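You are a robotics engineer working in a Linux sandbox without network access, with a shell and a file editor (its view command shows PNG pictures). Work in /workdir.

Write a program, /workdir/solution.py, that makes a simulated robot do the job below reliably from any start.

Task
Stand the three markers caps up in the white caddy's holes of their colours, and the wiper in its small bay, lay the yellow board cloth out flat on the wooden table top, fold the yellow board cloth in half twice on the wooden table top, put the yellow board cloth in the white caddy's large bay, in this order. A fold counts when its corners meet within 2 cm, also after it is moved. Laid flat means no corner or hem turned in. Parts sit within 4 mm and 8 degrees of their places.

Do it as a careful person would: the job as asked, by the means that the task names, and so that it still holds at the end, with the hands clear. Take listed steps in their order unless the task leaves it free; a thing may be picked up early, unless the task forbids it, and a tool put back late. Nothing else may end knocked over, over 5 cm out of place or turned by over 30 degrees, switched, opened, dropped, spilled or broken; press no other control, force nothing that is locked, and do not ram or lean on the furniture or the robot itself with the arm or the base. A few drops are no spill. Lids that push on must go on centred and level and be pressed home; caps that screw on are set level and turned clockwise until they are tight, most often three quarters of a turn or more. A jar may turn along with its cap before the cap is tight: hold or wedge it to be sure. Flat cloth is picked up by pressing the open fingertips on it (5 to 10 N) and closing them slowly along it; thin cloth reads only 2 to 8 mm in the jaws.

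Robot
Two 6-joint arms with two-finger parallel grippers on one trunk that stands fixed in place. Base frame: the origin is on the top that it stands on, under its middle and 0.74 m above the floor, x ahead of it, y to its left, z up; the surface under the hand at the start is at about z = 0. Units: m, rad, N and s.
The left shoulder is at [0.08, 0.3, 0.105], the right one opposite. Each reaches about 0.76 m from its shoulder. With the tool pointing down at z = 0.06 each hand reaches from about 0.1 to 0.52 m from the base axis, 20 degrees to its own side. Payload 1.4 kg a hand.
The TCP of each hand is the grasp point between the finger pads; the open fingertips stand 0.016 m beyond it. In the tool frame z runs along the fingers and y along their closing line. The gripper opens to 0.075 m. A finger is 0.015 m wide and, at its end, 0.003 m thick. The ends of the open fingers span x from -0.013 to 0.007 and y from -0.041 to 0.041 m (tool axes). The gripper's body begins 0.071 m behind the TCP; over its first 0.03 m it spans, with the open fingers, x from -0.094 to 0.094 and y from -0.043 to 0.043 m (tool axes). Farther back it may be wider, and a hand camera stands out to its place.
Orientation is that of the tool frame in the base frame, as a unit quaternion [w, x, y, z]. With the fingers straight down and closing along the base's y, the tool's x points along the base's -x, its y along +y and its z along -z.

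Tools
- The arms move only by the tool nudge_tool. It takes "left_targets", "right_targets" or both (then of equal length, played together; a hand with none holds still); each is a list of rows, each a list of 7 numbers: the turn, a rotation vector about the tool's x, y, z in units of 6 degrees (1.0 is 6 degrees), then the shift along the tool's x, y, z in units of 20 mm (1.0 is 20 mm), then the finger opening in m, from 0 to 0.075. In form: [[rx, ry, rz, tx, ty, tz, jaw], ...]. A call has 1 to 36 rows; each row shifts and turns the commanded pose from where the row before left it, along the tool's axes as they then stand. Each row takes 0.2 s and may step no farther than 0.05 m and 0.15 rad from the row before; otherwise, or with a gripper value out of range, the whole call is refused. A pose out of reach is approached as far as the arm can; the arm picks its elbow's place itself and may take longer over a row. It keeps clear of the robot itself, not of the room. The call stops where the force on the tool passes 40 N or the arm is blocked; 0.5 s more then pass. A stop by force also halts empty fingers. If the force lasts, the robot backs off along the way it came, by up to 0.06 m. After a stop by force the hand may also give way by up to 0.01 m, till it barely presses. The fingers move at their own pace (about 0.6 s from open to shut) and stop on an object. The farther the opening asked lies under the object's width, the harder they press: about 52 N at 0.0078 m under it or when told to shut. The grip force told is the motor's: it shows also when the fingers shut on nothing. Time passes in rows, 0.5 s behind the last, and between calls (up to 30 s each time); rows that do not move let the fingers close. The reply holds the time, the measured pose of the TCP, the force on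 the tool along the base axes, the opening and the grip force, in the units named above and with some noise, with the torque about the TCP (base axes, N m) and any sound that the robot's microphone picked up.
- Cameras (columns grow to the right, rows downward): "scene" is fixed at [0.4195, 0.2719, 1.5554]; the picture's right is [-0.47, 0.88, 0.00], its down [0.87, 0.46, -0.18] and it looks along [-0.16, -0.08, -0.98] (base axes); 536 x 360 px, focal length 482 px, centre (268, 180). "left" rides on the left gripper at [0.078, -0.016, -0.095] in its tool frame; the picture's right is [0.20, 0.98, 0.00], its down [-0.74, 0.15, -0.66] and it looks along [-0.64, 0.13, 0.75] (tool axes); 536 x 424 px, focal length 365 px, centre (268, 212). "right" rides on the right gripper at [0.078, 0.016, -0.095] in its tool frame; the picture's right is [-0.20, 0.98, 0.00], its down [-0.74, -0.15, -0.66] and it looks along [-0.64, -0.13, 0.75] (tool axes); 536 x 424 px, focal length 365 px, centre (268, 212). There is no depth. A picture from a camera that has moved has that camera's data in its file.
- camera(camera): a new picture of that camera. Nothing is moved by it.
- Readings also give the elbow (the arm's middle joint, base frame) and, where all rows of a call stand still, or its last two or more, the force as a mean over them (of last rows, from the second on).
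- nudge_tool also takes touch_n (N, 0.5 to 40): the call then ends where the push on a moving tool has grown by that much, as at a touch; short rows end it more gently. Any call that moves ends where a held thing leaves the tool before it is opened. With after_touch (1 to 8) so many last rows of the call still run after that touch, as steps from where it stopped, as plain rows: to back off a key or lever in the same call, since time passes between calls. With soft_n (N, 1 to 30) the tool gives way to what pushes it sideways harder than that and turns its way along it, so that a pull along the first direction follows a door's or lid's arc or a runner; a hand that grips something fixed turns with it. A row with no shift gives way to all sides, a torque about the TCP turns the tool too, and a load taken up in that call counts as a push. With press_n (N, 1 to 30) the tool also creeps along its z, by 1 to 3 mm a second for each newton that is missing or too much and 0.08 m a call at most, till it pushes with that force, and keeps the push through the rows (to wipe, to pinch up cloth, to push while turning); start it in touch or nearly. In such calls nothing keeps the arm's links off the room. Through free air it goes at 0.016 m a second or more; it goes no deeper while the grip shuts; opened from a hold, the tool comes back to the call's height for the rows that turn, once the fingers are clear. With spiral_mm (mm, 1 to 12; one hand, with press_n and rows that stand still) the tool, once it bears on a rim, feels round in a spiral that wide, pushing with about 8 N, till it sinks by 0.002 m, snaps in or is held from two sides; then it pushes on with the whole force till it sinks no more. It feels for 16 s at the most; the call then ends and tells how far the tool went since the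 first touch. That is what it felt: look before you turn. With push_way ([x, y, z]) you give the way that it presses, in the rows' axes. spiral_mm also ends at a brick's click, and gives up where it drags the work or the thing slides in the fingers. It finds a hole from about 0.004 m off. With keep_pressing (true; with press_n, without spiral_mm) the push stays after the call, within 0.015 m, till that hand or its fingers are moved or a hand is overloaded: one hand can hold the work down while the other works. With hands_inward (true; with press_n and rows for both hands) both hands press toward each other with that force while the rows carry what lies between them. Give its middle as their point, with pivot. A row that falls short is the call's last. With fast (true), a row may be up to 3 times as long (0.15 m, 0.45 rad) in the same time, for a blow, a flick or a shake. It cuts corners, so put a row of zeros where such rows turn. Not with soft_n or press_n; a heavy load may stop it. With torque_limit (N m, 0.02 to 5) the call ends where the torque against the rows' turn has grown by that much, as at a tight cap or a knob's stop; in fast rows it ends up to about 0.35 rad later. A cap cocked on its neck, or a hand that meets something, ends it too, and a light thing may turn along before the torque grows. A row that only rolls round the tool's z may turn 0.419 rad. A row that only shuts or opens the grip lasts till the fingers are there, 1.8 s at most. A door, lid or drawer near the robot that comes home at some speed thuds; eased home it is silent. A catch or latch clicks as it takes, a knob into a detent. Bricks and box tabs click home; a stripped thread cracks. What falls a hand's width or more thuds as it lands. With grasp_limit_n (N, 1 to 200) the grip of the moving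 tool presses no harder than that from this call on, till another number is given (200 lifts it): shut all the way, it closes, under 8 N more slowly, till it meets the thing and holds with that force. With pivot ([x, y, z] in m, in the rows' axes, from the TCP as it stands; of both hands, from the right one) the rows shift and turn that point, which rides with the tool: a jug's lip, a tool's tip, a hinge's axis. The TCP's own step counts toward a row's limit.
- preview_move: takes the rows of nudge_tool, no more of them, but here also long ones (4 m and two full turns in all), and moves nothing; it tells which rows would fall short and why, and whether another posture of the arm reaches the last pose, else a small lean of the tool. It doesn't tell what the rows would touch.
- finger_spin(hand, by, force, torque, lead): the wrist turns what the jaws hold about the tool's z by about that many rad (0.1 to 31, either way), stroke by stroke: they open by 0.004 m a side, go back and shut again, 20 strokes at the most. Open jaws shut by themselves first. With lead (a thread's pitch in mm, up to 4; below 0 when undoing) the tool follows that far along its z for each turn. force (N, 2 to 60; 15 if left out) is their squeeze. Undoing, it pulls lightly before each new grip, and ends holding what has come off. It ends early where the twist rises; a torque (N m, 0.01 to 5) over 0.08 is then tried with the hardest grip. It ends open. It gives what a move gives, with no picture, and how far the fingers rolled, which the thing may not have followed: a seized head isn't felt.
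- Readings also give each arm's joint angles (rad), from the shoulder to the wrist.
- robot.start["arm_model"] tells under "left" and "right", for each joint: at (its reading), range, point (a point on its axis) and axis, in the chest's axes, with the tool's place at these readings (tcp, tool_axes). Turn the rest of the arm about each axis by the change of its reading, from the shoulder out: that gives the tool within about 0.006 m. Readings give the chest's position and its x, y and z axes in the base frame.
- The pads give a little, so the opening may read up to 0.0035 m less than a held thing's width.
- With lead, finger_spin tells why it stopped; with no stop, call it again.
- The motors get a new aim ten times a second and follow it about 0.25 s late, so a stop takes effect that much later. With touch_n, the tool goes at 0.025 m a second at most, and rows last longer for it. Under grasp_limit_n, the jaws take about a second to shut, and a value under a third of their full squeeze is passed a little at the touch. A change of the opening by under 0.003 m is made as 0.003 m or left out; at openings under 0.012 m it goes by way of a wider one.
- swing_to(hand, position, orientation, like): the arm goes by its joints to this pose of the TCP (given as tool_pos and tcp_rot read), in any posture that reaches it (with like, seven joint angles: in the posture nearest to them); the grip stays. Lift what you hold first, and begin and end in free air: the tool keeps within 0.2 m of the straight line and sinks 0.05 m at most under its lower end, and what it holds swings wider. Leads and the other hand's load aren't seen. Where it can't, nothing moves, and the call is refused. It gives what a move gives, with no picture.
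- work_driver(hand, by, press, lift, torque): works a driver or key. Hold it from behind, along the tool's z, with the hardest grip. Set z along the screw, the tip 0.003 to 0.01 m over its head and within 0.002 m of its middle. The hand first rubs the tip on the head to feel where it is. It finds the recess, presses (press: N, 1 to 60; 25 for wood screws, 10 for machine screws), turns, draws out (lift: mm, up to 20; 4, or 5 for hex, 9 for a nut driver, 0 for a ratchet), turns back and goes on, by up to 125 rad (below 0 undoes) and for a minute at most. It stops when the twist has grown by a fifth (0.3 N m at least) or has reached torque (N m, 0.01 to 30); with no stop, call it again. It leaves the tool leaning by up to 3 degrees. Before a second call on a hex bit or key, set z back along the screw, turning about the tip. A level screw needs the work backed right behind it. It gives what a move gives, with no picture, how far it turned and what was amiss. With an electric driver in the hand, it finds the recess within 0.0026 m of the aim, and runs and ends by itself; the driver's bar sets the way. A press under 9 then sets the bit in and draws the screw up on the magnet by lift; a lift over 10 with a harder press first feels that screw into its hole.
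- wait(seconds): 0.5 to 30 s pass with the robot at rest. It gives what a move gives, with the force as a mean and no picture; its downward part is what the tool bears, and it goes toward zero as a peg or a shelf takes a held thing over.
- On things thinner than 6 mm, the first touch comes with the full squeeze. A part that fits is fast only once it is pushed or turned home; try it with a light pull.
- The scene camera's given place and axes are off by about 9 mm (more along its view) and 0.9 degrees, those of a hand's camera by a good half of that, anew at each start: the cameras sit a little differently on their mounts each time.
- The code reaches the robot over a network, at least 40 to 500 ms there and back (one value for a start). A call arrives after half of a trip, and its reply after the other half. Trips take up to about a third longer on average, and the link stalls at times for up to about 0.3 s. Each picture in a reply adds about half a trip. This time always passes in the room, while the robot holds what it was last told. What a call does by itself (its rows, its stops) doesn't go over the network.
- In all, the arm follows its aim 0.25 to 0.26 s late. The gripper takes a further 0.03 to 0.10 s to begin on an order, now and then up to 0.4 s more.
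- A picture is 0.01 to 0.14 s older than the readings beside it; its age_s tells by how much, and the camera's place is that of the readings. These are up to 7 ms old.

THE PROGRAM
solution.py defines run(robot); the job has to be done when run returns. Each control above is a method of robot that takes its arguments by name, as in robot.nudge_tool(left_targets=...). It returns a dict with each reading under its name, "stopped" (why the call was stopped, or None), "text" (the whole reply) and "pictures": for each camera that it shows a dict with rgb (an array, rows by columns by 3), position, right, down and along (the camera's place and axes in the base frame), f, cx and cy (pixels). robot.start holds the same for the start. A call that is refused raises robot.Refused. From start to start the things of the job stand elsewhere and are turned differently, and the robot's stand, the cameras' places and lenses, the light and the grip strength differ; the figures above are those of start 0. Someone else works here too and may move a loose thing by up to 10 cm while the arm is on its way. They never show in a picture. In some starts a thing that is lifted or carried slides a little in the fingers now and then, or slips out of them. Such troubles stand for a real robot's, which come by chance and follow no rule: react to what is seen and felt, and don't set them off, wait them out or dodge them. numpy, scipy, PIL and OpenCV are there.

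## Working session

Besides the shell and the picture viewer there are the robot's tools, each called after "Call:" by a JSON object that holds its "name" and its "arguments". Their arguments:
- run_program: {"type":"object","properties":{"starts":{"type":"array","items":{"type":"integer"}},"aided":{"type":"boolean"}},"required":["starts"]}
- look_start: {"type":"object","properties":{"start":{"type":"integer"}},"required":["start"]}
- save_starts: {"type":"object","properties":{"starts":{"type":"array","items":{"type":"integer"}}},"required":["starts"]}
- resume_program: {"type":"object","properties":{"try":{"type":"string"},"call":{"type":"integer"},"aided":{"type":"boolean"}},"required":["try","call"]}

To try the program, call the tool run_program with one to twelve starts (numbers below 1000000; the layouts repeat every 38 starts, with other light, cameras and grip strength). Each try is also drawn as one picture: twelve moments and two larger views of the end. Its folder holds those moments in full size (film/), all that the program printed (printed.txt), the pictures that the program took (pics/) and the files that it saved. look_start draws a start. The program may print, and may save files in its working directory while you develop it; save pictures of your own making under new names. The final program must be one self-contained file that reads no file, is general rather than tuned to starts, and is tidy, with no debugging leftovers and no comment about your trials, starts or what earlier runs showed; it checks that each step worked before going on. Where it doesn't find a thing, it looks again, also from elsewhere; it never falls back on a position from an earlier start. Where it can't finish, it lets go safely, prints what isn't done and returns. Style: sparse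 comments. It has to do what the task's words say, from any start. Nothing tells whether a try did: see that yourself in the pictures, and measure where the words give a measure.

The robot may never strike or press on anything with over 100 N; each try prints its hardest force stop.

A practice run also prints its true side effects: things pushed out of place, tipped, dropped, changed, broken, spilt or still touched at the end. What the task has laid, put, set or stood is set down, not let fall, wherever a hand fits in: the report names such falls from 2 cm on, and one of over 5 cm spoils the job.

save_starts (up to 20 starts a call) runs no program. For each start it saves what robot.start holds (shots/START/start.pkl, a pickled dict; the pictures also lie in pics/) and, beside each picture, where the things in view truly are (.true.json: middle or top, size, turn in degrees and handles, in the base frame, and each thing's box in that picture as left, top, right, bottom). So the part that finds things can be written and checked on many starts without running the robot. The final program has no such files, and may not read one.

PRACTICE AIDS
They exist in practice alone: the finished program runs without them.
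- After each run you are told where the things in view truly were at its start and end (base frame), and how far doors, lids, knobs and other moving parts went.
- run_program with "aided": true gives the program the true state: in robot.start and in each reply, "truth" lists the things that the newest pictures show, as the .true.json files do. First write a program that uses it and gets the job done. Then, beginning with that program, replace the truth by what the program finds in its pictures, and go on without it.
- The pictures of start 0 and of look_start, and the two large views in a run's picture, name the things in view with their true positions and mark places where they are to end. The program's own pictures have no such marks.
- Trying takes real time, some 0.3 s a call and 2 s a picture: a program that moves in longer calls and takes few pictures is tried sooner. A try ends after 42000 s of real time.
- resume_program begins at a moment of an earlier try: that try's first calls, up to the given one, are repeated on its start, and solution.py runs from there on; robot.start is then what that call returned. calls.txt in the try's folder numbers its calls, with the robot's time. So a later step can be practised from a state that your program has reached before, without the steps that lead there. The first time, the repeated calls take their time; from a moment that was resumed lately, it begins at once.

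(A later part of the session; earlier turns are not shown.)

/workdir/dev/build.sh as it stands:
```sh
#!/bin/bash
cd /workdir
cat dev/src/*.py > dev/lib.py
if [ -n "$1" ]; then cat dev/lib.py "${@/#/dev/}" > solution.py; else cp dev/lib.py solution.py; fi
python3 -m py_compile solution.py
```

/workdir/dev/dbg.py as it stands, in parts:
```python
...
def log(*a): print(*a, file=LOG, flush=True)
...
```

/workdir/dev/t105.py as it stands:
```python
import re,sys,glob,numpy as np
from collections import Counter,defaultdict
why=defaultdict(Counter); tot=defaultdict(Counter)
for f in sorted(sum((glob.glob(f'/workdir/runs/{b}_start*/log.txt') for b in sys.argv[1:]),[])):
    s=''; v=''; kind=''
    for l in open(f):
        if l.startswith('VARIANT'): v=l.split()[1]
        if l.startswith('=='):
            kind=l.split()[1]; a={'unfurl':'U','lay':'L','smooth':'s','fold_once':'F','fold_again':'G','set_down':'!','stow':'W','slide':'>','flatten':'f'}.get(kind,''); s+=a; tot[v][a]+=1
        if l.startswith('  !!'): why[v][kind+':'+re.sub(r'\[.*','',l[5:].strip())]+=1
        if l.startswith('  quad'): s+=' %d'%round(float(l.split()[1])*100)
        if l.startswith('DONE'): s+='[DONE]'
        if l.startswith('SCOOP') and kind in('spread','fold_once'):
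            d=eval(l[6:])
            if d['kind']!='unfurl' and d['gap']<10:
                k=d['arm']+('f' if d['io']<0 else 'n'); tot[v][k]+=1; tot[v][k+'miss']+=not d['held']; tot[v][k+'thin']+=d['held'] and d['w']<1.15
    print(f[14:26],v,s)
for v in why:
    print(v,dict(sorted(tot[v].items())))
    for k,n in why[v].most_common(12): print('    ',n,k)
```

Call:
{"name": "run_program", "arguments": {"starts": [154,156,163,176,171,177,170,172,157,158,164,165], "aided": true}}

```text
start 154: the program ran to its end; ended at 1306 s after 917 calls; force stops 0; side effects: none; picture: runs/094_start154/film.png
truly, at the start (base frame, m): red board marker middle [0.373, 0.25, 0.01], turned 82.0 degrees; green board marker middle [0.33, 0.354, 0.01], turned 105.0 degrees; blue board marker middle [0.38, 0.418, 0.01], turned 88.0 degrees; orange board wiper middle [0.347, 0.489, 0.015], turned 177.0 degrees; yellow board cloth middle [0.189, 0.436, 0.018], its own corners [[0.189, 0.353, 0.001], [0.083, 0.466, 0.002], [0.147, 0.486, 0.019], [0.291, 0.414, 0.001]], 29% lying open; wooden table top top [0.151, 0.035, 0.0], turned 90.0 degrees; white caddy's large bay top [0.36, 0.665, 0.005], turned 90.0 degrees; blue t-shirt middle [0.267, -0.162, 0.025], its own corners (two of the hem, then the upper outer ends) [[0.353, -0.161, 0.002], [0.269, -0.129, 0.014], [0.29, -0.261, 0.001], [0.283, -0.088, 0.001]], the middle of its top edge [0.201, -0.249, 0.003], 19% lying open; folded blue t-shirt middle [0.315, -0.532, 0.031], turned 91.0 degrees; folded blue t-shirt middle [0.307, -0.537, 0.01], turned 89.0 degrees; white caddy middle [0.303, 0.665, 0.025], turned 90.0 degrees
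truly, at the end (base frame, m): red board marker middle [0.173, 0.606, 0.072], turned 4.0 degrees; green board marker middle [0.173, 0.664, 0.072], turned 3.0 degrees; blue board marker middle [0.172, 0.725, 0.072], turned 3.0 degrees; orange board wiper middle [0.232, 0.665, 0.02], turned -90.0 degrees; yellow board cloth middle [0.345, 0.124, 0.002], its own corners [[0.2, 0.27, 0.006], [0.49, 0.257, 0.001], [0.489, -0.027, 0.001], [0.196, -0.01, 0.015]], 98% lying open; wooden table top top [0.151, 0.035, 0.0], turned 90.0 degrees; white caddy's large bay top [0.361, 0.665, 0.005], turned 90.0 degrees; blue t-shirt middle [0.267, -0.162, 0.025], its own corners (two of the hem, then the upper outer ends) [[0.353, -0.161, 0.002], [0.269, -0.129, 0.014], [0.29, -0.261, 0.001], [0.283, -0.088, 0.001]], the middle of its top edge [0.201, -0.249, 0.003], 19% lying open; white caddy middle [0.304, 0.665, 0.025], turned 90.0 degrees; folded blue t-shirt middle [0.315, -0.532, 0.031], turned 91.0 degrees; folded blue t-shirt middle [0.307, -0.537, 0.01], turned 89.0 degrees
Stopped: time. Not done: spreading, folding and stowing the cloth.

start 156: the program ran to its end; ended at 1357 s after 805 calls; force stops 0; side effects: none; picture: runs/094_start156/film.png
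truly, at the start (base frame, m): red board marker middle [0.392, 0.389, 0.01], turned 90.0 degrees; green board marker middle [0.328, 0.244, 0.01], turned 131.0 degrees; blue board marker middle [0.364, 0.343, 0.01], turned 95.0 degrees; orange board wiper middle [0.385, 0.527, 0.015], turned 177.0 degrees; yellow board cloth middle [0.189, 0.436, 0.018], its own corners [[0.189, 0.353, 0.001], [0.083, 0.466, 0.002], [0.147, 0.486, 0.019], [0.291, 0.414, 0.001]], 29% lying open; wooden table top top [0.151, 0.035, 0.0], turned 90.0 degrees; white caddy's large bay top [0.36, 0.665, 0.005], turned 90.0 degrees; blue t-shirt middle [0.267, -0.162, 0.025], its own corners (two of the hem, then the upper outer ends) [[0.353, -0.161, 0.002], [0.269, -0.129, 0.014], [0.29, -0.261, 0.001], [0.283, -0.088, 0.001]], the middle of its top edge [0.201, -0.249, 0.003], 19% lying open; folded blue t-shirt middle [0.315, -0.532, 0.031], turned 91.0 degrees; folded blue t-shirt middle [0.307, -0.537, 0.01], turned 89.0 degrees; white caddy middle [0.303, 0.665, 0.025], turned 90.0 degrees
truly, at the end (base frame, m): red board marker middle [0.174, 0.607, 0.072], turned 3.0 degrees; green board marker middle [0.174, 0.667, 0.072], turned 2.0 degrees; blue board marker middle [0.174, 0.726, 0.072], turned 3.0 degrees; orange board wiper middle [0.232, 0.665, 0.02], turned -90.0 degrees; yellow board cloth middle [0.279, 0.126, 0.004], its own corners [[0.185, 0.297, 0.001], [0.189, 0.016, 0.007], [0.337, -0.062, 0.001], [0.453, 0.203, 0.001]], 83% lying open; wooden table top top [0.151, 0.035, 0.0], turned 90.0 degrees; white caddy's large bay top [0.361, 0.666, 0.005], turned 90.0 degrees; blue t-shirt middle [0.268, -0.161, 0.025], its own corners (two of the hem, then the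 upper outer ends) [[0.353, -0.161, 0.002], [0.269, -0.129, 0.014], [0.29, -0.261, 0.001], [0.283, -0.089, 0.001]], the middle of its top edge [0.201, -0.249, 0.003], 19% lying open; white caddy middle [0.305, 0.666, 0.025], turned 90.0 degrees; folded blue t-shirt middle [0.315, -0.532, 0.031], turned 91.0 degrees; folded blue t-shirt middle [0.307, -0.537, 0.01], turned 89.0 degrees
Stopped: time. Not done: spreading, folding and stowing the cloth.

start 163: the program ran to its end; ended at 1697 s after 1119 calls; force stops 0; side effects: none; picture: runs/094_start163/film.png
truly, at the start (base frame, m): red board marker middle [0.397, 0.256, 0.01], turned 131.0 degrees; green board marker middle [0.404, 0.385, 0.01], turned 85.0 degrees; blue board marker middle [0.383, 0.433, 0.01], turned 93.0 degrees; orange board wiper middle [0.331, 0.498, 0.015], turned 173.0 degrees; yellow board cloth middle [0.189, 0.436, 0.018], its own corners [[0.189, 0.353, 0.001], [0.083, 0.466, 0.002], [0.147, 0.486, 0.019], [0.291, 0.414, 0.001]], 29% lying open; wooden table top top [0.151, 0.035, 0.0], turned 90.0 degrees; white caddy's large bay top [0.36, 0.665, 0.005], turned 90.0 degrees; blue t-shirt middle [0.267, -0.162, 0.025], its own corners (two of the hem, then the upper outer ends) [[0.353, -0.161, 0.002], [0.269, -0.129, 0.014], [0.29, -0.261, 0.001], [0.283, -0.088, 0.001]], the middle of its top edge [0.201, -0.249, 0.003], 19% lying open; folded blue t-shirt middle [0.315, -0.532, 0.031], turned 91.0 degrees; folded blue t-shirt middle [0.307, -0.537, 0.01], turned 89.0 degrees; white caddy middle [0.303, 0.665, 0.025], turned 90.0 degrees
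truly, at the end (base frame, m): red board marker middle [0.173, 0.606, 0.072], turned 3.0 degrees; green board marker middle [0.173, 0.666, 0.072], turned -1.0 degrees; blue board marker middle [0.173, 0.725, 0.072], turned -1.0 degrees; orange board wiper middle [0.231, 0.664, 0.02], turned -90.0 degrees; yellow board cloth middle [0.331, 0.115, 0.001], its own corners [[0.474, -0.035, 0.004], [0.191, -0.012, 0.01], [0.186, 0.26, 0.001], [0.481, 0.259, 0.001]], 99% lying open; wooden table top top [0.151, 0.035, 0.0], turned 90.0 degrees; white caddy's large bay top [0.361, 0.665, 0.005], turned 90.0 degrees; blue t-shirt middle [0.267, -0.162, 0.025], its own corners (two of the hem, then the upper outer ends) [[0.353, -0.161, 0.002], [0.269, -0.129, 0.014], [0.29, -0.261, 0.001], [0.283, -0.088, 0.001]], the middle of its top edge [0.201, -0.249, 0.003], 19% lying open; white caddy middle [0.304, 0.665, 0.025], turned 90.0 degrees; folded blue t-shirt middle [0.315, -0.532, 0.031], turned 91.0 degrees; folded blue t-shirt middle [0.307, -0.537, 0.01], turned 89.0 degrees
Stopped: time. Not done: spreading, folding and stowing the cloth.

start 176: the program ran to its end; ended at 1657 s after 957 calls; force stops 0; side effects: none; picture: runs/094_start176/film.png
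truly, at the start (base frame, m): red board marker middle [0.326, 0.249, 0.01], turned 92.0 degrees; green board marker middle [0.412, 0.3, 0.01], turned 91.0 degrees; blue board marker middle [0.399, 0.405, 0.01], turned 109.0 degrees; orange board wiper middle [0.391, 0.494, 0.015], turned 174.0 degrees; yellow board cloth middle [0.189, 0.436, 0.018], its own corners [[0.189, 0.353, 0.001], [0.083, 0.466, 0.002], [0.147, 0.486, 0.019], [0.291, 0.414, 0.001]], 29% lying open; wooden table top top [0.151, 0.035, 0.0], turned 90.0 degrees; white caddy's large bay top [0.36, 0.665, 0.005], turned 90.0 degrees; blue t-shirt middle [0.267, -0.162, 0.025], its own corners (two of the hem, then the upper outer ends) [[0.353, -0.161, 0.002], [0.269, -0.129, 0.014], [0.29, -0.261, 0.001], [0.283, -0.088, 0.001]], the middle of its top edge [0.201, -0.249, 0.003], 19% lying open; folded blue t-shirt middle [0.315, -0.532, 0.031], turned 91.0 degrees; folded blue t-shirt middle [0.307, -0.537, 0.01], turned 89.0 degrees; white caddy middle [0.303, 0.665, 0.025], turned 90.0 degrees
truly, at the end (base frame, m): red board marker middle [0.173, 0.606, 0.072], turned 3.0 degrees; green board marker middle [0.173, 0.667, 0.072], turned 4.0 degrees; blue board marker middle [0.173, 0.727, 0.072], turned 3.0 degrees; orange board wiper middle [0.232, 0.666, 0.02], turned -90.0 degrees; yellow board cloth middle [0.324, 0.114, 0.002], its own corners [[0.19, 0.27, 0.001], [0.484, 0.249, 0.001], [0.452, -0.044, 0.001], [0.182, -0.007, 0.009]], 98% lying open; wooden table top top [0.151, 0.035, 0.0], turned 90.0 degrees; white caddy's large bay top [0.361, 0.665, 0.005], turned 90.0 degrees; blue t-shirt middle [0.267, -0.162, 0.025], its own corners (two of the hem, then the upper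 outer ends) [[0.353, -0.161, 0.002], [0.269, -0.129, 0.014], [0.29, -0.261, 0.001], [0.283, -0.088, 0.001]], the middle of its top edge [0.201, -0.249, 0.003], 19% lying open; white caddy middle [0.304, 0.665, 0.025], turned 90.0 degrees; folded blue t-shirt middle [0.315, -0.532, 0.031], turned 91.0 degrees; folded blue t-shirt middle [0.307, -0.537, 0.01], turned 89.0 degrees
Stopped: time. Not done: spreading, folding and stowing the cloth.

start 171: the program ran to its end; ended at 1433 s after 947 calls; force stops 0; side effects: none; picture: runs/094_start171/film.png
truly, at the start (base frame, m): red board marker middle [0.304, 0.266, 0.01], turned 106.0 degrees; green board marker middle [0.312, 0.339, 0.01], turned 107.0 degrees; blue board marker middle [0.394, 0.409, 0.01], turned 105.0 degrees; orange board wiper middle [0.357, 0.506, 0.015], turned 161.0 degrees; yellow board cloth middle [0.189, 0.436, 0.018], its own corners [[0.189, 0.353, 0.001], [0.083, 0.466, 0.002], [0.147, 0.486, 0.019], [0.291, 0.414, 0.001]], 29% lying open; wooden table top top [0.151, 0.035, 0.0], turned 90.0 degrees; white caddy's large bay top [0.36, 0.665, 0.005], turned 90.0 degrees; blue t-shirt middle [0.267, -0.162, 0.025], its own corners (two of the hem, then the upper outer ends) [[0.353, -0.161, 0.002], [0.269, -0.129, 0.014], [0.29, -0.261, 0.001], [0.283, -0.088, 0.001]], the middle of its top edge [0.201, -0.249, 0.003], 19% lying open; folded blue t-shirt middle [0.315, -0.532, 0.031], turned 91.0 degrees; folded blue t-shirt middle [0.307, -0.537, 0.01], turned 89.0 degrees; white caddy middle [0.303, 0.665, 0.025], turned 90.0 degrees
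truly, at the end (base frame, m): red board marker middle [0.173, 0.603, 0.072], turned 2.0 degrees; green board marker middle [0.173, 0.663, 0.072], turned -3.0 degrees; blue board marker middle [0.173, 0.724, 0.072], turned 0.0 degrees; orange board wiper middle [0.231, 0.663, 0.02], turned -90.0 degrees; yellow board cloth middle [0.341, 0.127, 0.001], its own corners [[0.485, 0.277, 0.001], [0.191, 0.268, 0.001], [0.196, -0.016, 0.009], [0.487, -0.014, 0.001]], 99% lying open; wooden table top top [0.151, 0.035, 0.0], turned 90.0 degrees; white caddy's large bay top [0.36, 0.665, 0.005], turned 90.0 degrees; blue t-shirt middle [0.268, -0.162, 0.025], its own corners (two of the hem, then the upper outer ends) [[0.353, -0.161, 0.002], [0.269, -0.129, 0.014], [0.29, -0.261, 0.001], [0.283, -0.088, 0.001]], the middle of its top edge [0.201, -0.249, 0.003], 19% lying open; white caddy middle [0.304, 0.665, 0.025], turned 90.0 degrees; folded blue t-shirt middle [0.315, -0.532, 0.031], turned 91.0 degrees; folded blue t-shirt middle [0.307, -0.537, 0.01], turned 89.0 degrees
Stopped: time. Not done: spreading, folding and stowing the cloth.

start 177: the program ran to its end; ended at 1495 s after 953 calls; force stops 0; side effects: none; picture: runs/094_start177/film.png
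truly, at the start (base frame, m): red board marker middle [0.386, 0.388, 0.01], turned 93.0 degrees; green board marker middle [0.389, 0.216, 0.01], turned 81.0 degrees; blue board marker middle [0.266, 0.306, 0.01], turned 120.0 degrees; orange board wiper middle [0.362, 0.518, 0.015], turned -174.0 degrees; yellow board cloth middle [0.189, 0.436, 0.018], its own corners [[0.189, 0.353, 0.001], [0.083, 0.466, 0.002], [0.147, 0.486, 0.019], [0.291, 0.414, 0.001]], 29% lying open; wooden table top top [0.151, 0.035, 0.0], turned 90.0 degrees; white caddy's large bay top [0.36, 0.665, 0.005], turned 90.0 degrees; blue t-shirt middle [0.267, -0.162, 0.025], its own corners (two of the hem, then the upper outer ends) [[0.353, -0.161, 0.002], [0.269, -0.129, 0.014], [0.29, -0.261, 0.001], [0.283, -0.088, 0.001]], the middle of its top edge [0.201, -0.249, 0.003], 19% lying open; folded blue t-shirt middle [0.315, -0.532, 0.031], turned 91.0 degrees; folded blue t-shirt middle [0.307, -0.537, 0.01], turned 89.0 degrees; white caddy middle [0.303, 0.665, 0.025], turned 90.0 degrees
truly, at the end (base frame, m): red board marker middle [0.174, 0.605, 0.072], turned 0.0 degrees; green board marker middle [0.174, 0.664, 0.072], turned 0.0 degrees; blue board marker middle [0.174, 0.725, 0.072], turned -1.0 degrees; orange board wiper middle [0.232, 0.667, 0.02], turned -90.0 degrees; yellow board cloth middle [0.284, 0.153, 0.004], its own corners [[0.442, 0.28, 0.005], [0.22, 0.283, 0.002], [0.192, 0.011, 0.001], [0.37, 0.017, 0.017]], 80% lying open; wooden table top top [0.151, 0.035, 0.0], turned 90.0 degrees; white caddy's large bay top [0.361, 0.666, 0.005], turned 90.0 degrees; blue t-shirt middle [0.267, -0.162, 0.025], its own corners (two of the hem, then the upper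 outer ends) [[0.353, -0.161, 0.002], [0.269, -0.129, 0.014], [0.29, -0.261, 0.001], [0.283, -0.088, 0.001]], the middle of its top edge [0.201, -0.249, 0.003], 19% lying open; white caddy middle [0.305, 0.665, 0.025], turned 90.0 degrees; folded blue t-shirt middle [0.315, -0.532, 0.031], turned 91.0 degrees; folded blue t-shirt middle [0.307, -0.537, 0.01], turned 89.0 degrees
Stopped: time. Not done: spreading, folding and stowing the cloth.

start 170: the program ran to its end; ended at 1709 s after 1179 calls; force stops 0; side effects: none; picture: runs/094_start170/film.png
truly, at the start (base frame, m): red board marker middle [0.377, 0.376, 0.01], turned 96.0 degrees; green board marker middle [0.315, 0.269, 0.01], turned 54.0 degrees; blue board marker middle [0.4, 0.427, 0.01], turned 100.0 degrees; orange board wiper middle [0.424, 0.5, 0.015], turned -178.0 degrees; yellow board cloth middle [0.189, 0.436, 0.018], its own corners [[0.189, 0.353, 0.001], [0.083, 0.466, 0.002], [0.147, 0.486, 0.019], [0.291, 0.414, 0.001]], 29% lying open; wooden table top top [0.151, 0.035, 0.0], turned 90.0 degrees; white caddy's large bay top [0.36, 0.665, 0.005], turned 90.0 degrees; blue t-shirt middle [0.267, -0.162, 0.025], its own corners (two of the hem, then the upper outer ends) [[0.353, -0.161, 0.002], [0.269, -0.129, 0.014], [0.29, -0.261, 0.001], [0.283, -0.088, 0.001]], the middle of its top edge [0.201, -0.249, 0.003], 19% lying open; folded blue t-shirt middle [0.315, -0.532, 0.031], turned 91.0 degrees; folded blue t-shirt middle [0.307, -0.537, 0.01], turned 89.0 degrees; white caddy middle [0.303, 0.665, 0.025], turned 90.0 degrees
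truly, at the end (base frame, m): red board marker middle [0.173, 0.605, 0.072], turned 3.0 degrees; green board marker middle [0.173, 0.666, 0.072], turned 4.0 degrees; blue board marker middle [0.171, 0.726, 0.072], turned 4.0 degrees; orange board wiper middle [0.231, 0.667, 0.02], turned -90.0 degrees; yellow board cloth middle [0.344, 0.136, 0.001], its own corners [[0.483, 0.292, 0.001], [0.498, 0.001, 0.001], [0.202, -0.017, 0.003], [0.188, 0.275, 0.001]], 100% lying open; wooden table top top [0.151, 0.035, 0.0], turned 90.0 degrees; white caddy's large bay top [0.36, 0.665, 0.005], turned 90.0 degrees; blue t-shirt middle [0.267, -0.162, 0.025], its own corners (two of the hem, then the upper outer ends) [[0.353, -0.161, 0.002], [0.269, -0.129, 0.014], [0.29, -0.261, 0.001], [0.283, -0.088, 0.001]], the middle of its top edge [0.201, -0.249, 0.003], 19% lying open; white caddy middle [0.304, 0.665, 0.025], turned 90.0 degrees; folded blue t-shirt middle [0.315, -0.532, 0.031], turned 91.0 degrees; folded blue t-shirt middle [0.307, -0.537, 0.01], turned 89.0 degrees
Stopped: time. Not done: spreading, folding and stowing the cloth.

start 172: the program ran to its end; ended at 1513 s after 969 calls; force stops 0; side effects: none; picture: runs/094_start172/film.png
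truly, at the start (base frame, m): red board marker middle [0.38, 0.385, 0.01], turned 86.0 degrees; green board marker middle [0.379, 0.256, 0.01], turned 103.0 degrees; blue board marker middle [0.41, 0.448, 0.01], turned 85.0 degrees; orange board wiper middle [0.359, 0.511, 0.015], turned -179.0 degrees; yellow board cloth middle [0.189, 0.436, 0.018], its own corners [[0.189, 0.353, 0.001], [0.083, 0.466, 0.002], [0.147, 0.486, 0.019], [0.291, 0.414, 0.001]], 29% lying open; wooden table top top [0.151, 0.035, 0.0], turned 90.0 degrees; white caddy's large bay top [0.36, 0.665, 0.005], turned 90.0 degrees; white caddy middle [0.303, 0.665, 0.025], turned 90.0 degrees; blue t-shirt middle [0.267, -0.162, 0.025], its own corners (two of the hem, then the upper outer ends) [[0.353, -0.161, 0.002], [0.269, -0.129, 0.014], [0.29, -0.261, 0.001], [0.283, -0.088, 0.001]], the middle of its top edge [0.201, -0.249, 0.003], 19% lying open; folded blue t-shirt middle [0.315, -0.532, 0.031], turned 91.0 degrees; folded blue t-shirt middle [0.307, -0.537, 0.01], turned 89.0 degrees
truly, at the end (base frame, m): red board marker middle [0.173, 0.606, 0.072], turned 2.0 degrees; green board marker middle [0.172, 0.666, 0.072], turned 3.0 degrees; blue board marker middle [0.172, 0.726, 0.072], turned 3.0 degrees; orange board wiper middle [0.231, 0.667, 0.02], turned -90.0 degrees; yellow board cloth middle [0.284, 0.168, 0.008], its own corners [[0.206, 0.046, 0.03], [0.161, 0.259, 0.005], [0.422, 0.295, 0.002], [0.386, 0.084, 0.013]], 58% lying open; wooden table top top [0.151, 0.035, 0.0], turned 90.0 degrees; white caddy's large bay top [0.36, 0.665, 0.005], turned 90.0 degrees; blue t-shirt middle [0.267, -0.162, 0.025], its own corners (two of the hem, then the upper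 outer ends) [[0.353, -0.161, 0.002], [0.269, -0.129, 0.014], [0.29, -0.261, 0.001], [0.283, -0.088, 0.001]], the middle of its top edge [0.201, -0.249, 0.003], 19% lying open; white caddy middle [0.304, 0.665, 0.025], turned 90.0 degrees; folded blue t-shirt middle [0.315, -0.532, 0.031], turned 91.0 degrees; folded blue t-shirt middle [0.307, -0.537, 0.01], turned 89.0 degrees
Stopped: time. Not done: spreading, folding and stowing the cloth.

start 157: the program ran to its end; ended at 1592 s after 1023 calls; force stops 0; side effects: none; picture: runs/094_start157/film.png
truly, at the start (base frame, m): red board marker middle [0.355, 0.266, 0.01], turned 74.0 degrees; green board marker middle [0.321, 0.34, 0.01], turned 80.0 degrees; blue board marker middle [0.409, 0.423, 0.01], turned 71.0 degrees; orange board wiper middle [0.398, 0.514, 0.015], turned 180.0 degrees; yellow board cloth middle [0.189, 0.436, 0.018], its own corners [[0.189, 0.353, 0.001], [0.083, 0.466, 0.002], [0.147, 0.486, 0.019], [0.291, 0.414, 0.001]], 29% lying open; wooden table top top [0.151, 0.035, 0.0], turned 90.0 degrees; white caddy's large bay top [0.36, 0.665, 0.005], turned 90.0 degrees; blue t-shirt middle [0.267, -0.162, 0.025], its own corners (two of the hem, then the upper outer ends) [[0.353, -0.161, 0.002], [0.269, -0.129, 0.014], [0.29, -0.261, 0.001], [0.283, -0.088, 0.001]], the middle of its top edge [0.201, -0.249, 0.003], 19% lying open; folded blue t-shirt middle [0.315, -0.532, 0.031], turned 91.0 degrees; folded blue t-shirt middle [0.307, -0.537, 0.01], turned 89.0 degrees; white caddy middle [0.303, 0.665, 0.025], turned 90.0 degrees
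truly, at the end (base frame, m): blue board marker middle [0.174, 0.725, 0.072], turned -1.0 degrees; orange board wiper middle [0.232, 0.664, 0.02], turned -90.0 degrees; yellow board cloth middle [0.345, 0.162, 0.002], its own corners [[0.509, 0.041, 0.001], [0.468, 0.319, 0.012], [0.184, 0.282, 0.001], [0.22, -0.004, 0.001]], 97% lying open; wooden table top top [0.151, 0.035, 0.0], turned 90.0 degrees; white caddy's large bay top [0.361, 0.665, 0.005], turned 90.0 degrees; blue t-shirt middle [0.267, -0.162, 0.025], its own corners (two of the hem, then the upper outer ends) [[0.353, -0.161, 0.002], [0.269, -0.129, 0.014], [0.29, -0.261, 0.001], [0.283, -0.088, 0.001]], the middle of its top edge [0.201, -0.249, 0.003], 19% lying open; white caddy middle [0.305, 0.665, 0.025], turned 90.0 degrees; folded blue t-shirt middle [0.315, -0.532, 0.031], turned 91.0 degrees; folded blue t-shirt middle [0.307, -0.537, 0.01], turned 89.0 degrees
Stopped: time. Not done: spreading, folding and stowing the cloth.

start 158: the program ran to its end; ended at 1510 s after 939 calls; force stops 0; side effects: none; picture: runs/094_start158/film.png
truly, at the start (base frame, m): red board marker middle [0.384, 0.384, 0.01], turned 95.0 degrees; green board marker middle [0.336, 0.247, 0.01], turned 107.0 degrees; blue board marker middle [0.371, 0.32, 0.01], turned 105.0 degrees; orange board wiper middle [0.34, 0.507, 0.015], turned -178.0 degrees; yellow board cloth middle [0.189, 0.436, 0.018], its own corners [[0.189, 0.353, 0.001], [0.083, 0.466, 0.002], [0.147, 0.486, 0.019], [0.291, 0.414, 0.001]], 29% lying open; wooden table top top [0.151, 0.035, 0.0], turned 90.0 degrees; white caddy's large bay top [0.36, 0.665, 0.005], turned 90.0 degrees; blue t-shirt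 middle [0.267, -0.162, 0.025], its own corners (two of the hem, then the upper outer ends) [[0.353, -0.161, 0.002], [0.269, -0.129, 0.014], [0.29, -0.261, 0.001], [0.283, -0.088, 0.001]], the middle of its top edge [0.201, -0.249, 0.003], 19% lying open; folded blue t-shirt middle [0.315, -0.532, 0.031], turned 91.0 degrees; folded blue t-shirt middle [0.307, -0.537, 0.01], turned 89.0 degrees; white caddy middle [0.303, 0.665, 0.025], turned 90.0 degrees
truly, at the end (base frame, m): red board marker middle [0.173, 0.605, 0.072], turned 3.0 degrees; green board marker middle [0.173, 0.667, 0.072], turned -1.0 degrees; blue board marker middle [0.171, 0.725, 0.072], turned -1.0 degrees; orange board wiper middle [0.229, 0.666, 0.02], turned -90.0 degrees; yellow board cloth middle [0.335, 0.1, 0.002], its own corners [[0.459, -0.067, 0.003], [0.5, 0.221, 0.001], [0.211, 0.267, 0.001], [0.195, -0.002, 0.013]], 99% lying open; wooden table top top [0.151, 0.035, 0.0], turned 90.0 degrees; white caddy's large bay top [0.36, 0.665, 0.005], turned 90.0 degrees; blue t-shirt middle [0.267, -0.162, 0.025], its own corners (two of the hem, then the upper outer ends) [[0.353, -0.161, 0.002], [0.269, -0.129, 0.014], [0.29, -0.261, 0.001], [0.283, -0.088, 0.001]], the middle of its top edge [0.201, -0.249, 0.003], 19% lying open; white caddy middle [0.304, 0.665, 0.025], turned 90.0 degrees; folded blue t-shirt middle [0.315, -0.532, 0.031], turned 91.0 degrees; folded blue t-shirt middle [0.307, -0.537, 0.01], turned 89.0 degrees
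Stopped: time. Not done: spreading, folding and stowing the cloth.

start 164: the program ran to its end; ended at 1500 s after 960 calls; force stops 0; side effects: none; picture: runs/094_start164/film.png
truly, at the start (base frame, m): red board marker middle [0.391, 0.39, 0.01], turned 96.0 degrees; green board marker middle [0.306, 0.218, 0.01], turned 110.0 degrees; blue board marker middle [0.383, 0.433, 0.01], turned 93.0 degrees; orange board wiper middle [0.39, 0.5, 0.015], turned 163.0 degrees; yellow board cloth middle [0.189, 0.436, 0.018], its own corners [[0.189, 0.353, 0.001], [0.083, 0.466, 0.002], [0.147, 0.486, 0.019], [0.291, 0.414, 0.001]], 29% lying open; wooden table top top [0.151, 0.035, 0.0], turned 90.0 degrees; white caddy's large bay top [0.36, 0.665, 0.005], turned 90.0 degrees; blue t-shirt middle [0.267, -0.162, 0.025], its own corners (two of the hem, then the upper outer ends) [[0.353, -0.161, 0.002], [0.269, -0.129, 0.014], [0.29, -0.261, 0.001], [0.283, -0.088, 0.001]], the middle of its top edge [0.201, -0.249, 0.003], 19% lying open; folded blue t-shirt middle [0.315, -0.532, 0.031], turned 91.0 degrees; folded blue t-shirt middle [0.307, -0.537, 0.01], turned 89.0 degrees; white caddy middle [0.303, 0.665, 0.025], turned 90.0 degrees
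truly, at the end (base frame, m): red board marker middle [0.173, 0.606, 0.072], turned 3.0 degrees; green board marker middle [0.173, 0.665, 0.072], turned 3.0 degrees; blue board marker middle [0.173, 0.726, 0.072], turned 3.0 degrees; orange board wiper middle [0.231, 0.666, 0.02], turned -90.0 degrees; yellow board cloth middle [0.335, 0.103, 0.002], its own corners [[0.463, -0.061, 0.001], [0.495, 0.231, 0.001], [0.204, 0.267, 0.001], [0.202, -0.01, 0.022]], 99% lying open; wooden table top top [0.151, 0.035, 0.0], turned 90.0 degrees; white caddy's large bay top [0.36, 0.665, 0.005], turned 90.0 degrees; blue t-shirt middle [0.267, -0.162, 0.025], its own corners (two of the hem, then the upper outer ends) [[0.353, -0.161, 0.002], [0.269, -0.129, 0.014], [0.29, -0.261, 0.001], [0.283, -0.088, 0.001]], the middle of its top edge [0.201, -0.249, 0.003], 19% lying open; white caddy middle [0.304, 0.665, 0.025], turned 90.0 degrees; folded blue t-shirt middle [0.315, -0.532, 0.031], turned 91.0 degrees; folded blue t-shirt middle [0.307, -0.537, 0.01], turned 89.0 degrees
Stopped: time. Not done: spreading, folding and stowing the cloth.

start 165: the program ran to its end; ended at 1620 s after 818 calls; force stops 0; side effects: none; picture: runs/094_start165/film.png
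truly, at the start (base frame, m): red board marker middle [0.322, 0.28, 0.01], turned 106.0 degrees; green board marker middle [0.376, 0.363, 0.01], turned 92.0 degrees; blue board marker middle [0.378, 0.414, 0.01], turned 92.0 degrees; orange board wiper middle [0.424, 0.496, 0.015], turned -178.0 degrees; yellow board cloth middle [0.189, 0.436, 0.018], its own corners [[0.189, 0.353, 0.001], [0.083, 0.466, 0.002], [0.147, 0.486, 0.019], [0.291, 0.414, 0.001]], 29% lying open; wooden table top top [0.151, 0.035, 0.0], turned 90.0 degrees; white caddy's large bay top [0.36, 0.665, 0.005], turned 90.0 degrees; blue t-shirt middle [0.267, -0.162, 0.025], its own corners (two of the hem, then the upper outer ends) [[0.353, -0.161, 0.002], [0.269, -0.129, 0.014], [0.29, -0.261, 0.001], [0.283, -0.088, 0.001]], the middle of its top edge [0.201, -0.249, 0.003], 19% lying open; folded blue t-shirt middle [0.315, -0.532, 0.031], turned 91.0 degrees; folded blue t-shirt middle [0.307, -0.537, 0.01], turned 89.0 degrees; white caddy middle [0.303, 0.665, 0.025], turned 90.0 degrees
truly, at the end (base frame, m): red board marker middle [0.172, 0.606, 0.072], turned 3.0 degrees; green board marker middle [0.171, 0.667, 0.072], turned -1.0 degrees; blue board marker middle [0.17, 0.726, 0.072], turned 3.0 degrees; orange board wiper middle [0.231, 0.666, 0.02], turned -90.0 degrees; yellow board cloth middle [0.347, 0.134, 0.002], its own corners [[0.202, 0.277, 0.001], [0.489, 0.271, 0.001], [0.488, -0.017, 0.001], [0.194, 0.0, 0.006]], 97% lying open; wooden table top top [0.151, 0.035, 0.0], turned 90.0 degrees; white caddy's large bay top [0.36, 0.665, 0.005], turned 90.0 degrees; blue t-shirt middle [0.267, -0.162, 0.025], its own corners (two of the hem, then the upper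 outer ends) [[0.353, -0.161, 0.002], [0.269, -0.129, 0.014], [0.29, -0.261, 0.001], [0.283, -0.088, 0.001]], the middle of its top edge [0.201, -0.249, 0.003], 19% lying open; white caddy middle [0.303, 0.665, 0.025], turned 90.0 degrees; folded blue t-shirt middle [0.315, -0.532, 0.031], turned 91.0 degrees; folded blue t-shirt middle [0.307, -0.537, 0.01], turned 89.0 degrees
Stopped: time. Not done: spreading, folding and stowing the cloth.
```

```bash
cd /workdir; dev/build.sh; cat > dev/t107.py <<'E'
import re,sys,glob,numpy as np
R=[]
for f in sorted(glob.glob('/workdir/runs/094_start*/log.txt')):
    for l in open(f):
        if l.startswith('SCOOP'):
            s=eval(l[6:]); s['run']=f[23:26]
            if s['kind'] in('quick','spread') and s['gap']==7: s['key']=s['arm']+('f' if s['io']<0 else 'n'); R.append(s)
T=[2.5,3.5,4,5.5,7,8.5]
def cell(S): return ''.join('x' if not s['held'] else 't' if s['w']<1.15 else 'D' if s['w']>2.4 else '+' for s in S)
for key in ('rf','lf','rn','ln'):
    S=[s for s in R if s['key']==key]; print(key,len(S))
    for kind in ('quick','spread'):
        print('   ',kind,' | '.join('%s: miss %d thin %d /%d w%.2f'%(t,sum(not s['held'] for s in U),sum(s['held'] and s['w']<1.15 for s in U),len(U),np.median([s['w'] for s in U if s['held']] or [0])) for t in T for U in [[s for s in S if s['tilt']==t and s['kind']==kind]] if U))
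    for run in sorted({s['run'] for s in S}):
        print('     ',run,' | '.join(cell([s for s in S if s['run']==run and s['tilt']==t]).ljust(12) for t in T))
E
python3 dev/t107.py; grep -h "!!\|unreach\|quick failed" runs/094_start*/log.txt | sed 's/\[.*//' | sort | uniq -c | sort -rn | head -20; python3 dev/t105.py 094 | head -12
```

```text
rf 433
    quick 2.5: miss 21 thin 5 /45 w1.50 | 4: miss 20 thin 8 /49 w1.50 | 5.5: miss 17 thin 3 /46 w1.50 | 7: miss 24 thin 14 /53 w1.50 | 8.5: miss 20 thin 7 /30 w0.90
    spread 3.5: miss 12 thin 1 /20 w1.70 | 4: miss 46 thin 5 /69 w1.60 | 5.5: miss 29 thin 4 /54 w1.50 | 7: miss 43 thin 4 /67 w1.60
      154 xx           | xxx+         | xxxxxxx+xxtx | txxxxxxxt    | xxxxxx+      | x           
      156 xt+x         | xx           | +t++t        | ++xx+        | t++          | xx          
      157 xxx          | xx           | ++txtx+++    | xxxx+++x+x+x | txxxt+xx++xx | xtx         
      158 +++          | +            | txxxx++      | x++x++       | +xxx++x      | tttx        
      163 +x++xt+x     | t            | +xxxxx+xx+   | +++++++xx+x  | t++x+++t+xx  | xxxtx+x     
      164 t+x          |              | x+xxx+++xtx+x+ | +tx+         | xxxxttt+xx   | txx         
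      165 +            | xxxx+        | x++xxx++     | +++xxx++     | +xxx+xxx+x   | x           
      170 +xxxxttx     | +            | xxxxxxx+xxxtt+ | +xx+x+x+xxx+t | txxxxx+xxxxxx+xxxxt | +           
      171 x+x++        |              | tttxxx+xx+xx++xx+ | x+x++xx+x+   | xx++xxtxxx++ | x+          
      172              |              | +D+x+x+t     | ++txt        | +txtx+++xxx  | xx          
      176 x++xx+       | +            | xxxxxx++     | xxt+x+++     | xxxtttxxt+++ |             
      177 ++           | +x+          | xx+xxx       | ++x+xxxx+    | +++xtx       | xxtx        
lf 261
    quick 2.5: miss 7 thin 1 /21 w1.70 | 4: miss 3 thin 3 /20 w1.50 | 5.5: miss 5 thin 4 /26 w1.50 | 7: miss 6 thin 6 /29 w1.50 | 8.5: miss 11 thin 5 /25 w1.55
    spread 3.5: miss 2 thin 1 /14 w1.55 | 4: miss 8 thin 5 /49 w1.80 | 5.5: miss 6 thin 4 /41 w1.80 | 7: miss 12 thin 4 /36 w1.50
      154 +            | ++           | t++          | ++++x+x+     | ++           | x           
      156              | xx           | +            | +ttx++t      | x+x+t+       | xx          
      157 ++           | +            | +t++xxx      | +++x+        | +x++txxxxt   | +x+         
      158 +            | +            | ++++         | ++++t        | ++t+x+       | t+          
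      163 x++          | +            | tx+++x++xx+  | xxt+++xtxx   | xx+xx+t      | tx          
      164 tx+          |              | +t+x         | t+x+++       | x++          | tx          
      165 ++           | +++          | +++++++      | ++           | ++           | x           
      170 ++           | +            | +++++++++    | ++++++       | t++++++      | +++         
      171 xx+          |              | ++x++t+t+    | +++++        | x++          | t+x         
      172 xx           |              | ++++x+x+     | x+t          | +ttxxx       | xxx         
      176 x            | +            | tt+          | +++++        | +++++tt+     | +t          
      177 +            | t+           | +++          | +++++        | +++x+        | +           
rn 143
    quick 2.5: miss 2 thin 2 /14 w1.75 | 4: miss 5 thin 5 /26 w1.50 | 5.5: miss 12 thin 3 /25 w1.80 | 7: miss 17 thin 2 /28 w1.50 | 8.5: miss 15 thin 4 /27 w1.65
    spread 3.5: miss 2 thin 2 /23 w1.70
      154 x            | DD           | +            | x+++         | +            | +           
      156 x+           |              | +            |              | +            | +xx         
      157              | +x+          | xx           | +xx          | x+x          | +xx         
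      158              | t            | ++           | +++t         | x+x          |             
      163 +t           | ++++++       | xt+          | x            | +xxx+        | x++x        
      164 +            |              | x+           | x+x          | +            | +t          
      165              |              | +            | x+           | x            | ttx         
      170 +            | xt+++++      | +++          | xx+          | +xx+         | xxx         
      171 +++t         | +++          | +++          |              | xxxt         | x           
      172 +            | +            |              | tt           | xxxx         | xt          
      176 +            |              | tt+tt+       | x            |              | +x          
      177 +            |              | x+           | xx           | t            | +xx         
ln 245
    quick 2.5: miss 7 thin 2 /41 w1.70 | 4: miss 2 thin 7 /42 w1.65 | 5.5: miss 11 thin 14 /46 w1.50 | 7: miss 17 thin 12 /45 w1.50 | 8.5: miss 34 thin 5 /48 w1.60
    spread 3.5: miss 2 thin 1 /23 w1.50
      154 +++          | ++           | +++          | +            | x+++t        | +           
      156 +            |              | t            | xx           | xxttxt       | xxx         
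      157 +xt+         | ++           | tt+          | t+x+xxtt+    | tt+          | xxt         
      158 x            | x+           | +x+          | +++t         | ++txx        | xx          
      163 x++          | ++++++       | +++x++       | +x+t+t+      | xx           | xxxxxxxxxxxt
      164 +x++t+       |              |              | t++          | ++t          | xxxxx       
      165 x+++         |              | ++           | +++          | xx+          | ++          
      170 +x+++++      | x+t++++      | ++++++++     | xtt          | tt++xt       | +txx        
      171 +++          | +++          | +++++        | txt++        | x+D+x        | x+xx        
      172 +x+          | +            | +            | tx+          | xxx          | ttxx        
      176 +            |              | ++t+++       | xtt+         | +xt          | x++         
      177 +++++        |              | +ttt         | +x           | +            | +xxx+       
     35   !! hover the cloth has moved
     14   !! hover an arm was stopped on its way: the arm fell short
     12   quick failed an arm was stopped on its way: the arm fell short
     12   !! put_away time
     11   quick failed the cloth has moved
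     11   !! carry the cloth slipped out
      5   !! spread the fingers closed on nothing
      4   !! lay the cloth is held too weakly to hang beyond the table
      3   !! unfurl the fingers closed on nothing
      2   !! carry the arm fell short
      1   !! pick_wiper the wiper has moved
      1   !! catch the hanging corner was not caught
094_start154   30UL 83! 84! 83L 84! 85! 87L 83! 85! 87! 87UL 80! 84L 82U! 34UL 73L 98L!
094_start156   31UL 81L 98L! 98! 98! 99UL 54UL 65UL 69UL 87L 97L 93L 98L! 22UL!
094_start157   30UL 70UL 81! 93! 95! 96UL 84L 99L 98L 98! 94! 94L 98L 97! 97L 98L 98! 95!!
094_start158   29UL 35UL 84! 86! 87L 88L 89L 89U! 27UL 80L 96L! 28UL 85! 86L 97L 99L!
094_start163   30UL 75L 92! 91L 97L 98! 98L 99! 98L 99L 98! 95! 97L 98L 98! 96! 97L 99! 98L 99L 98L 99L 98L!
094_start164   30UL 55UL 72UL 70UL 65UL 38UL 85! 93L 98L 98L 96! 98L 98L 97L 98L!
094_start165   30UL 39UL 84L! 37UL! 36UL 66! 67! 69L 95! 95L 97L 97! 95L 99L!
094_start170   30UL 75! 77! 72L 98! 96! 92L 99! 95! 98L 100! 95! 95L 99! 96! 91L 97! 96L 100! 94! 96L 100L 99L!!
094_start171   30UL 78L 99L 99L 99L 100L 81! 45UL 82L 97! 96! 95L 99! 96L 99L 98L 98L!
094_start172   31UL! 29UL 97L! 40UL 86L 99L 98L 99L 97L 98L! 42UL 95L! 30UL 39UL 87L 100L! 31UL!
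094_start176   30UL 70U! 40UL 92! 96! 95L 97L! 49U! 34UL 92! 97L 97! 97L 96L 96L 97L!
094_start177   29UL 70! 70L 83U! 49UL 20UL 40UL 82! 84L 95L 97L 96! 95! 95L 97! 97L 94L! 28UL!
```

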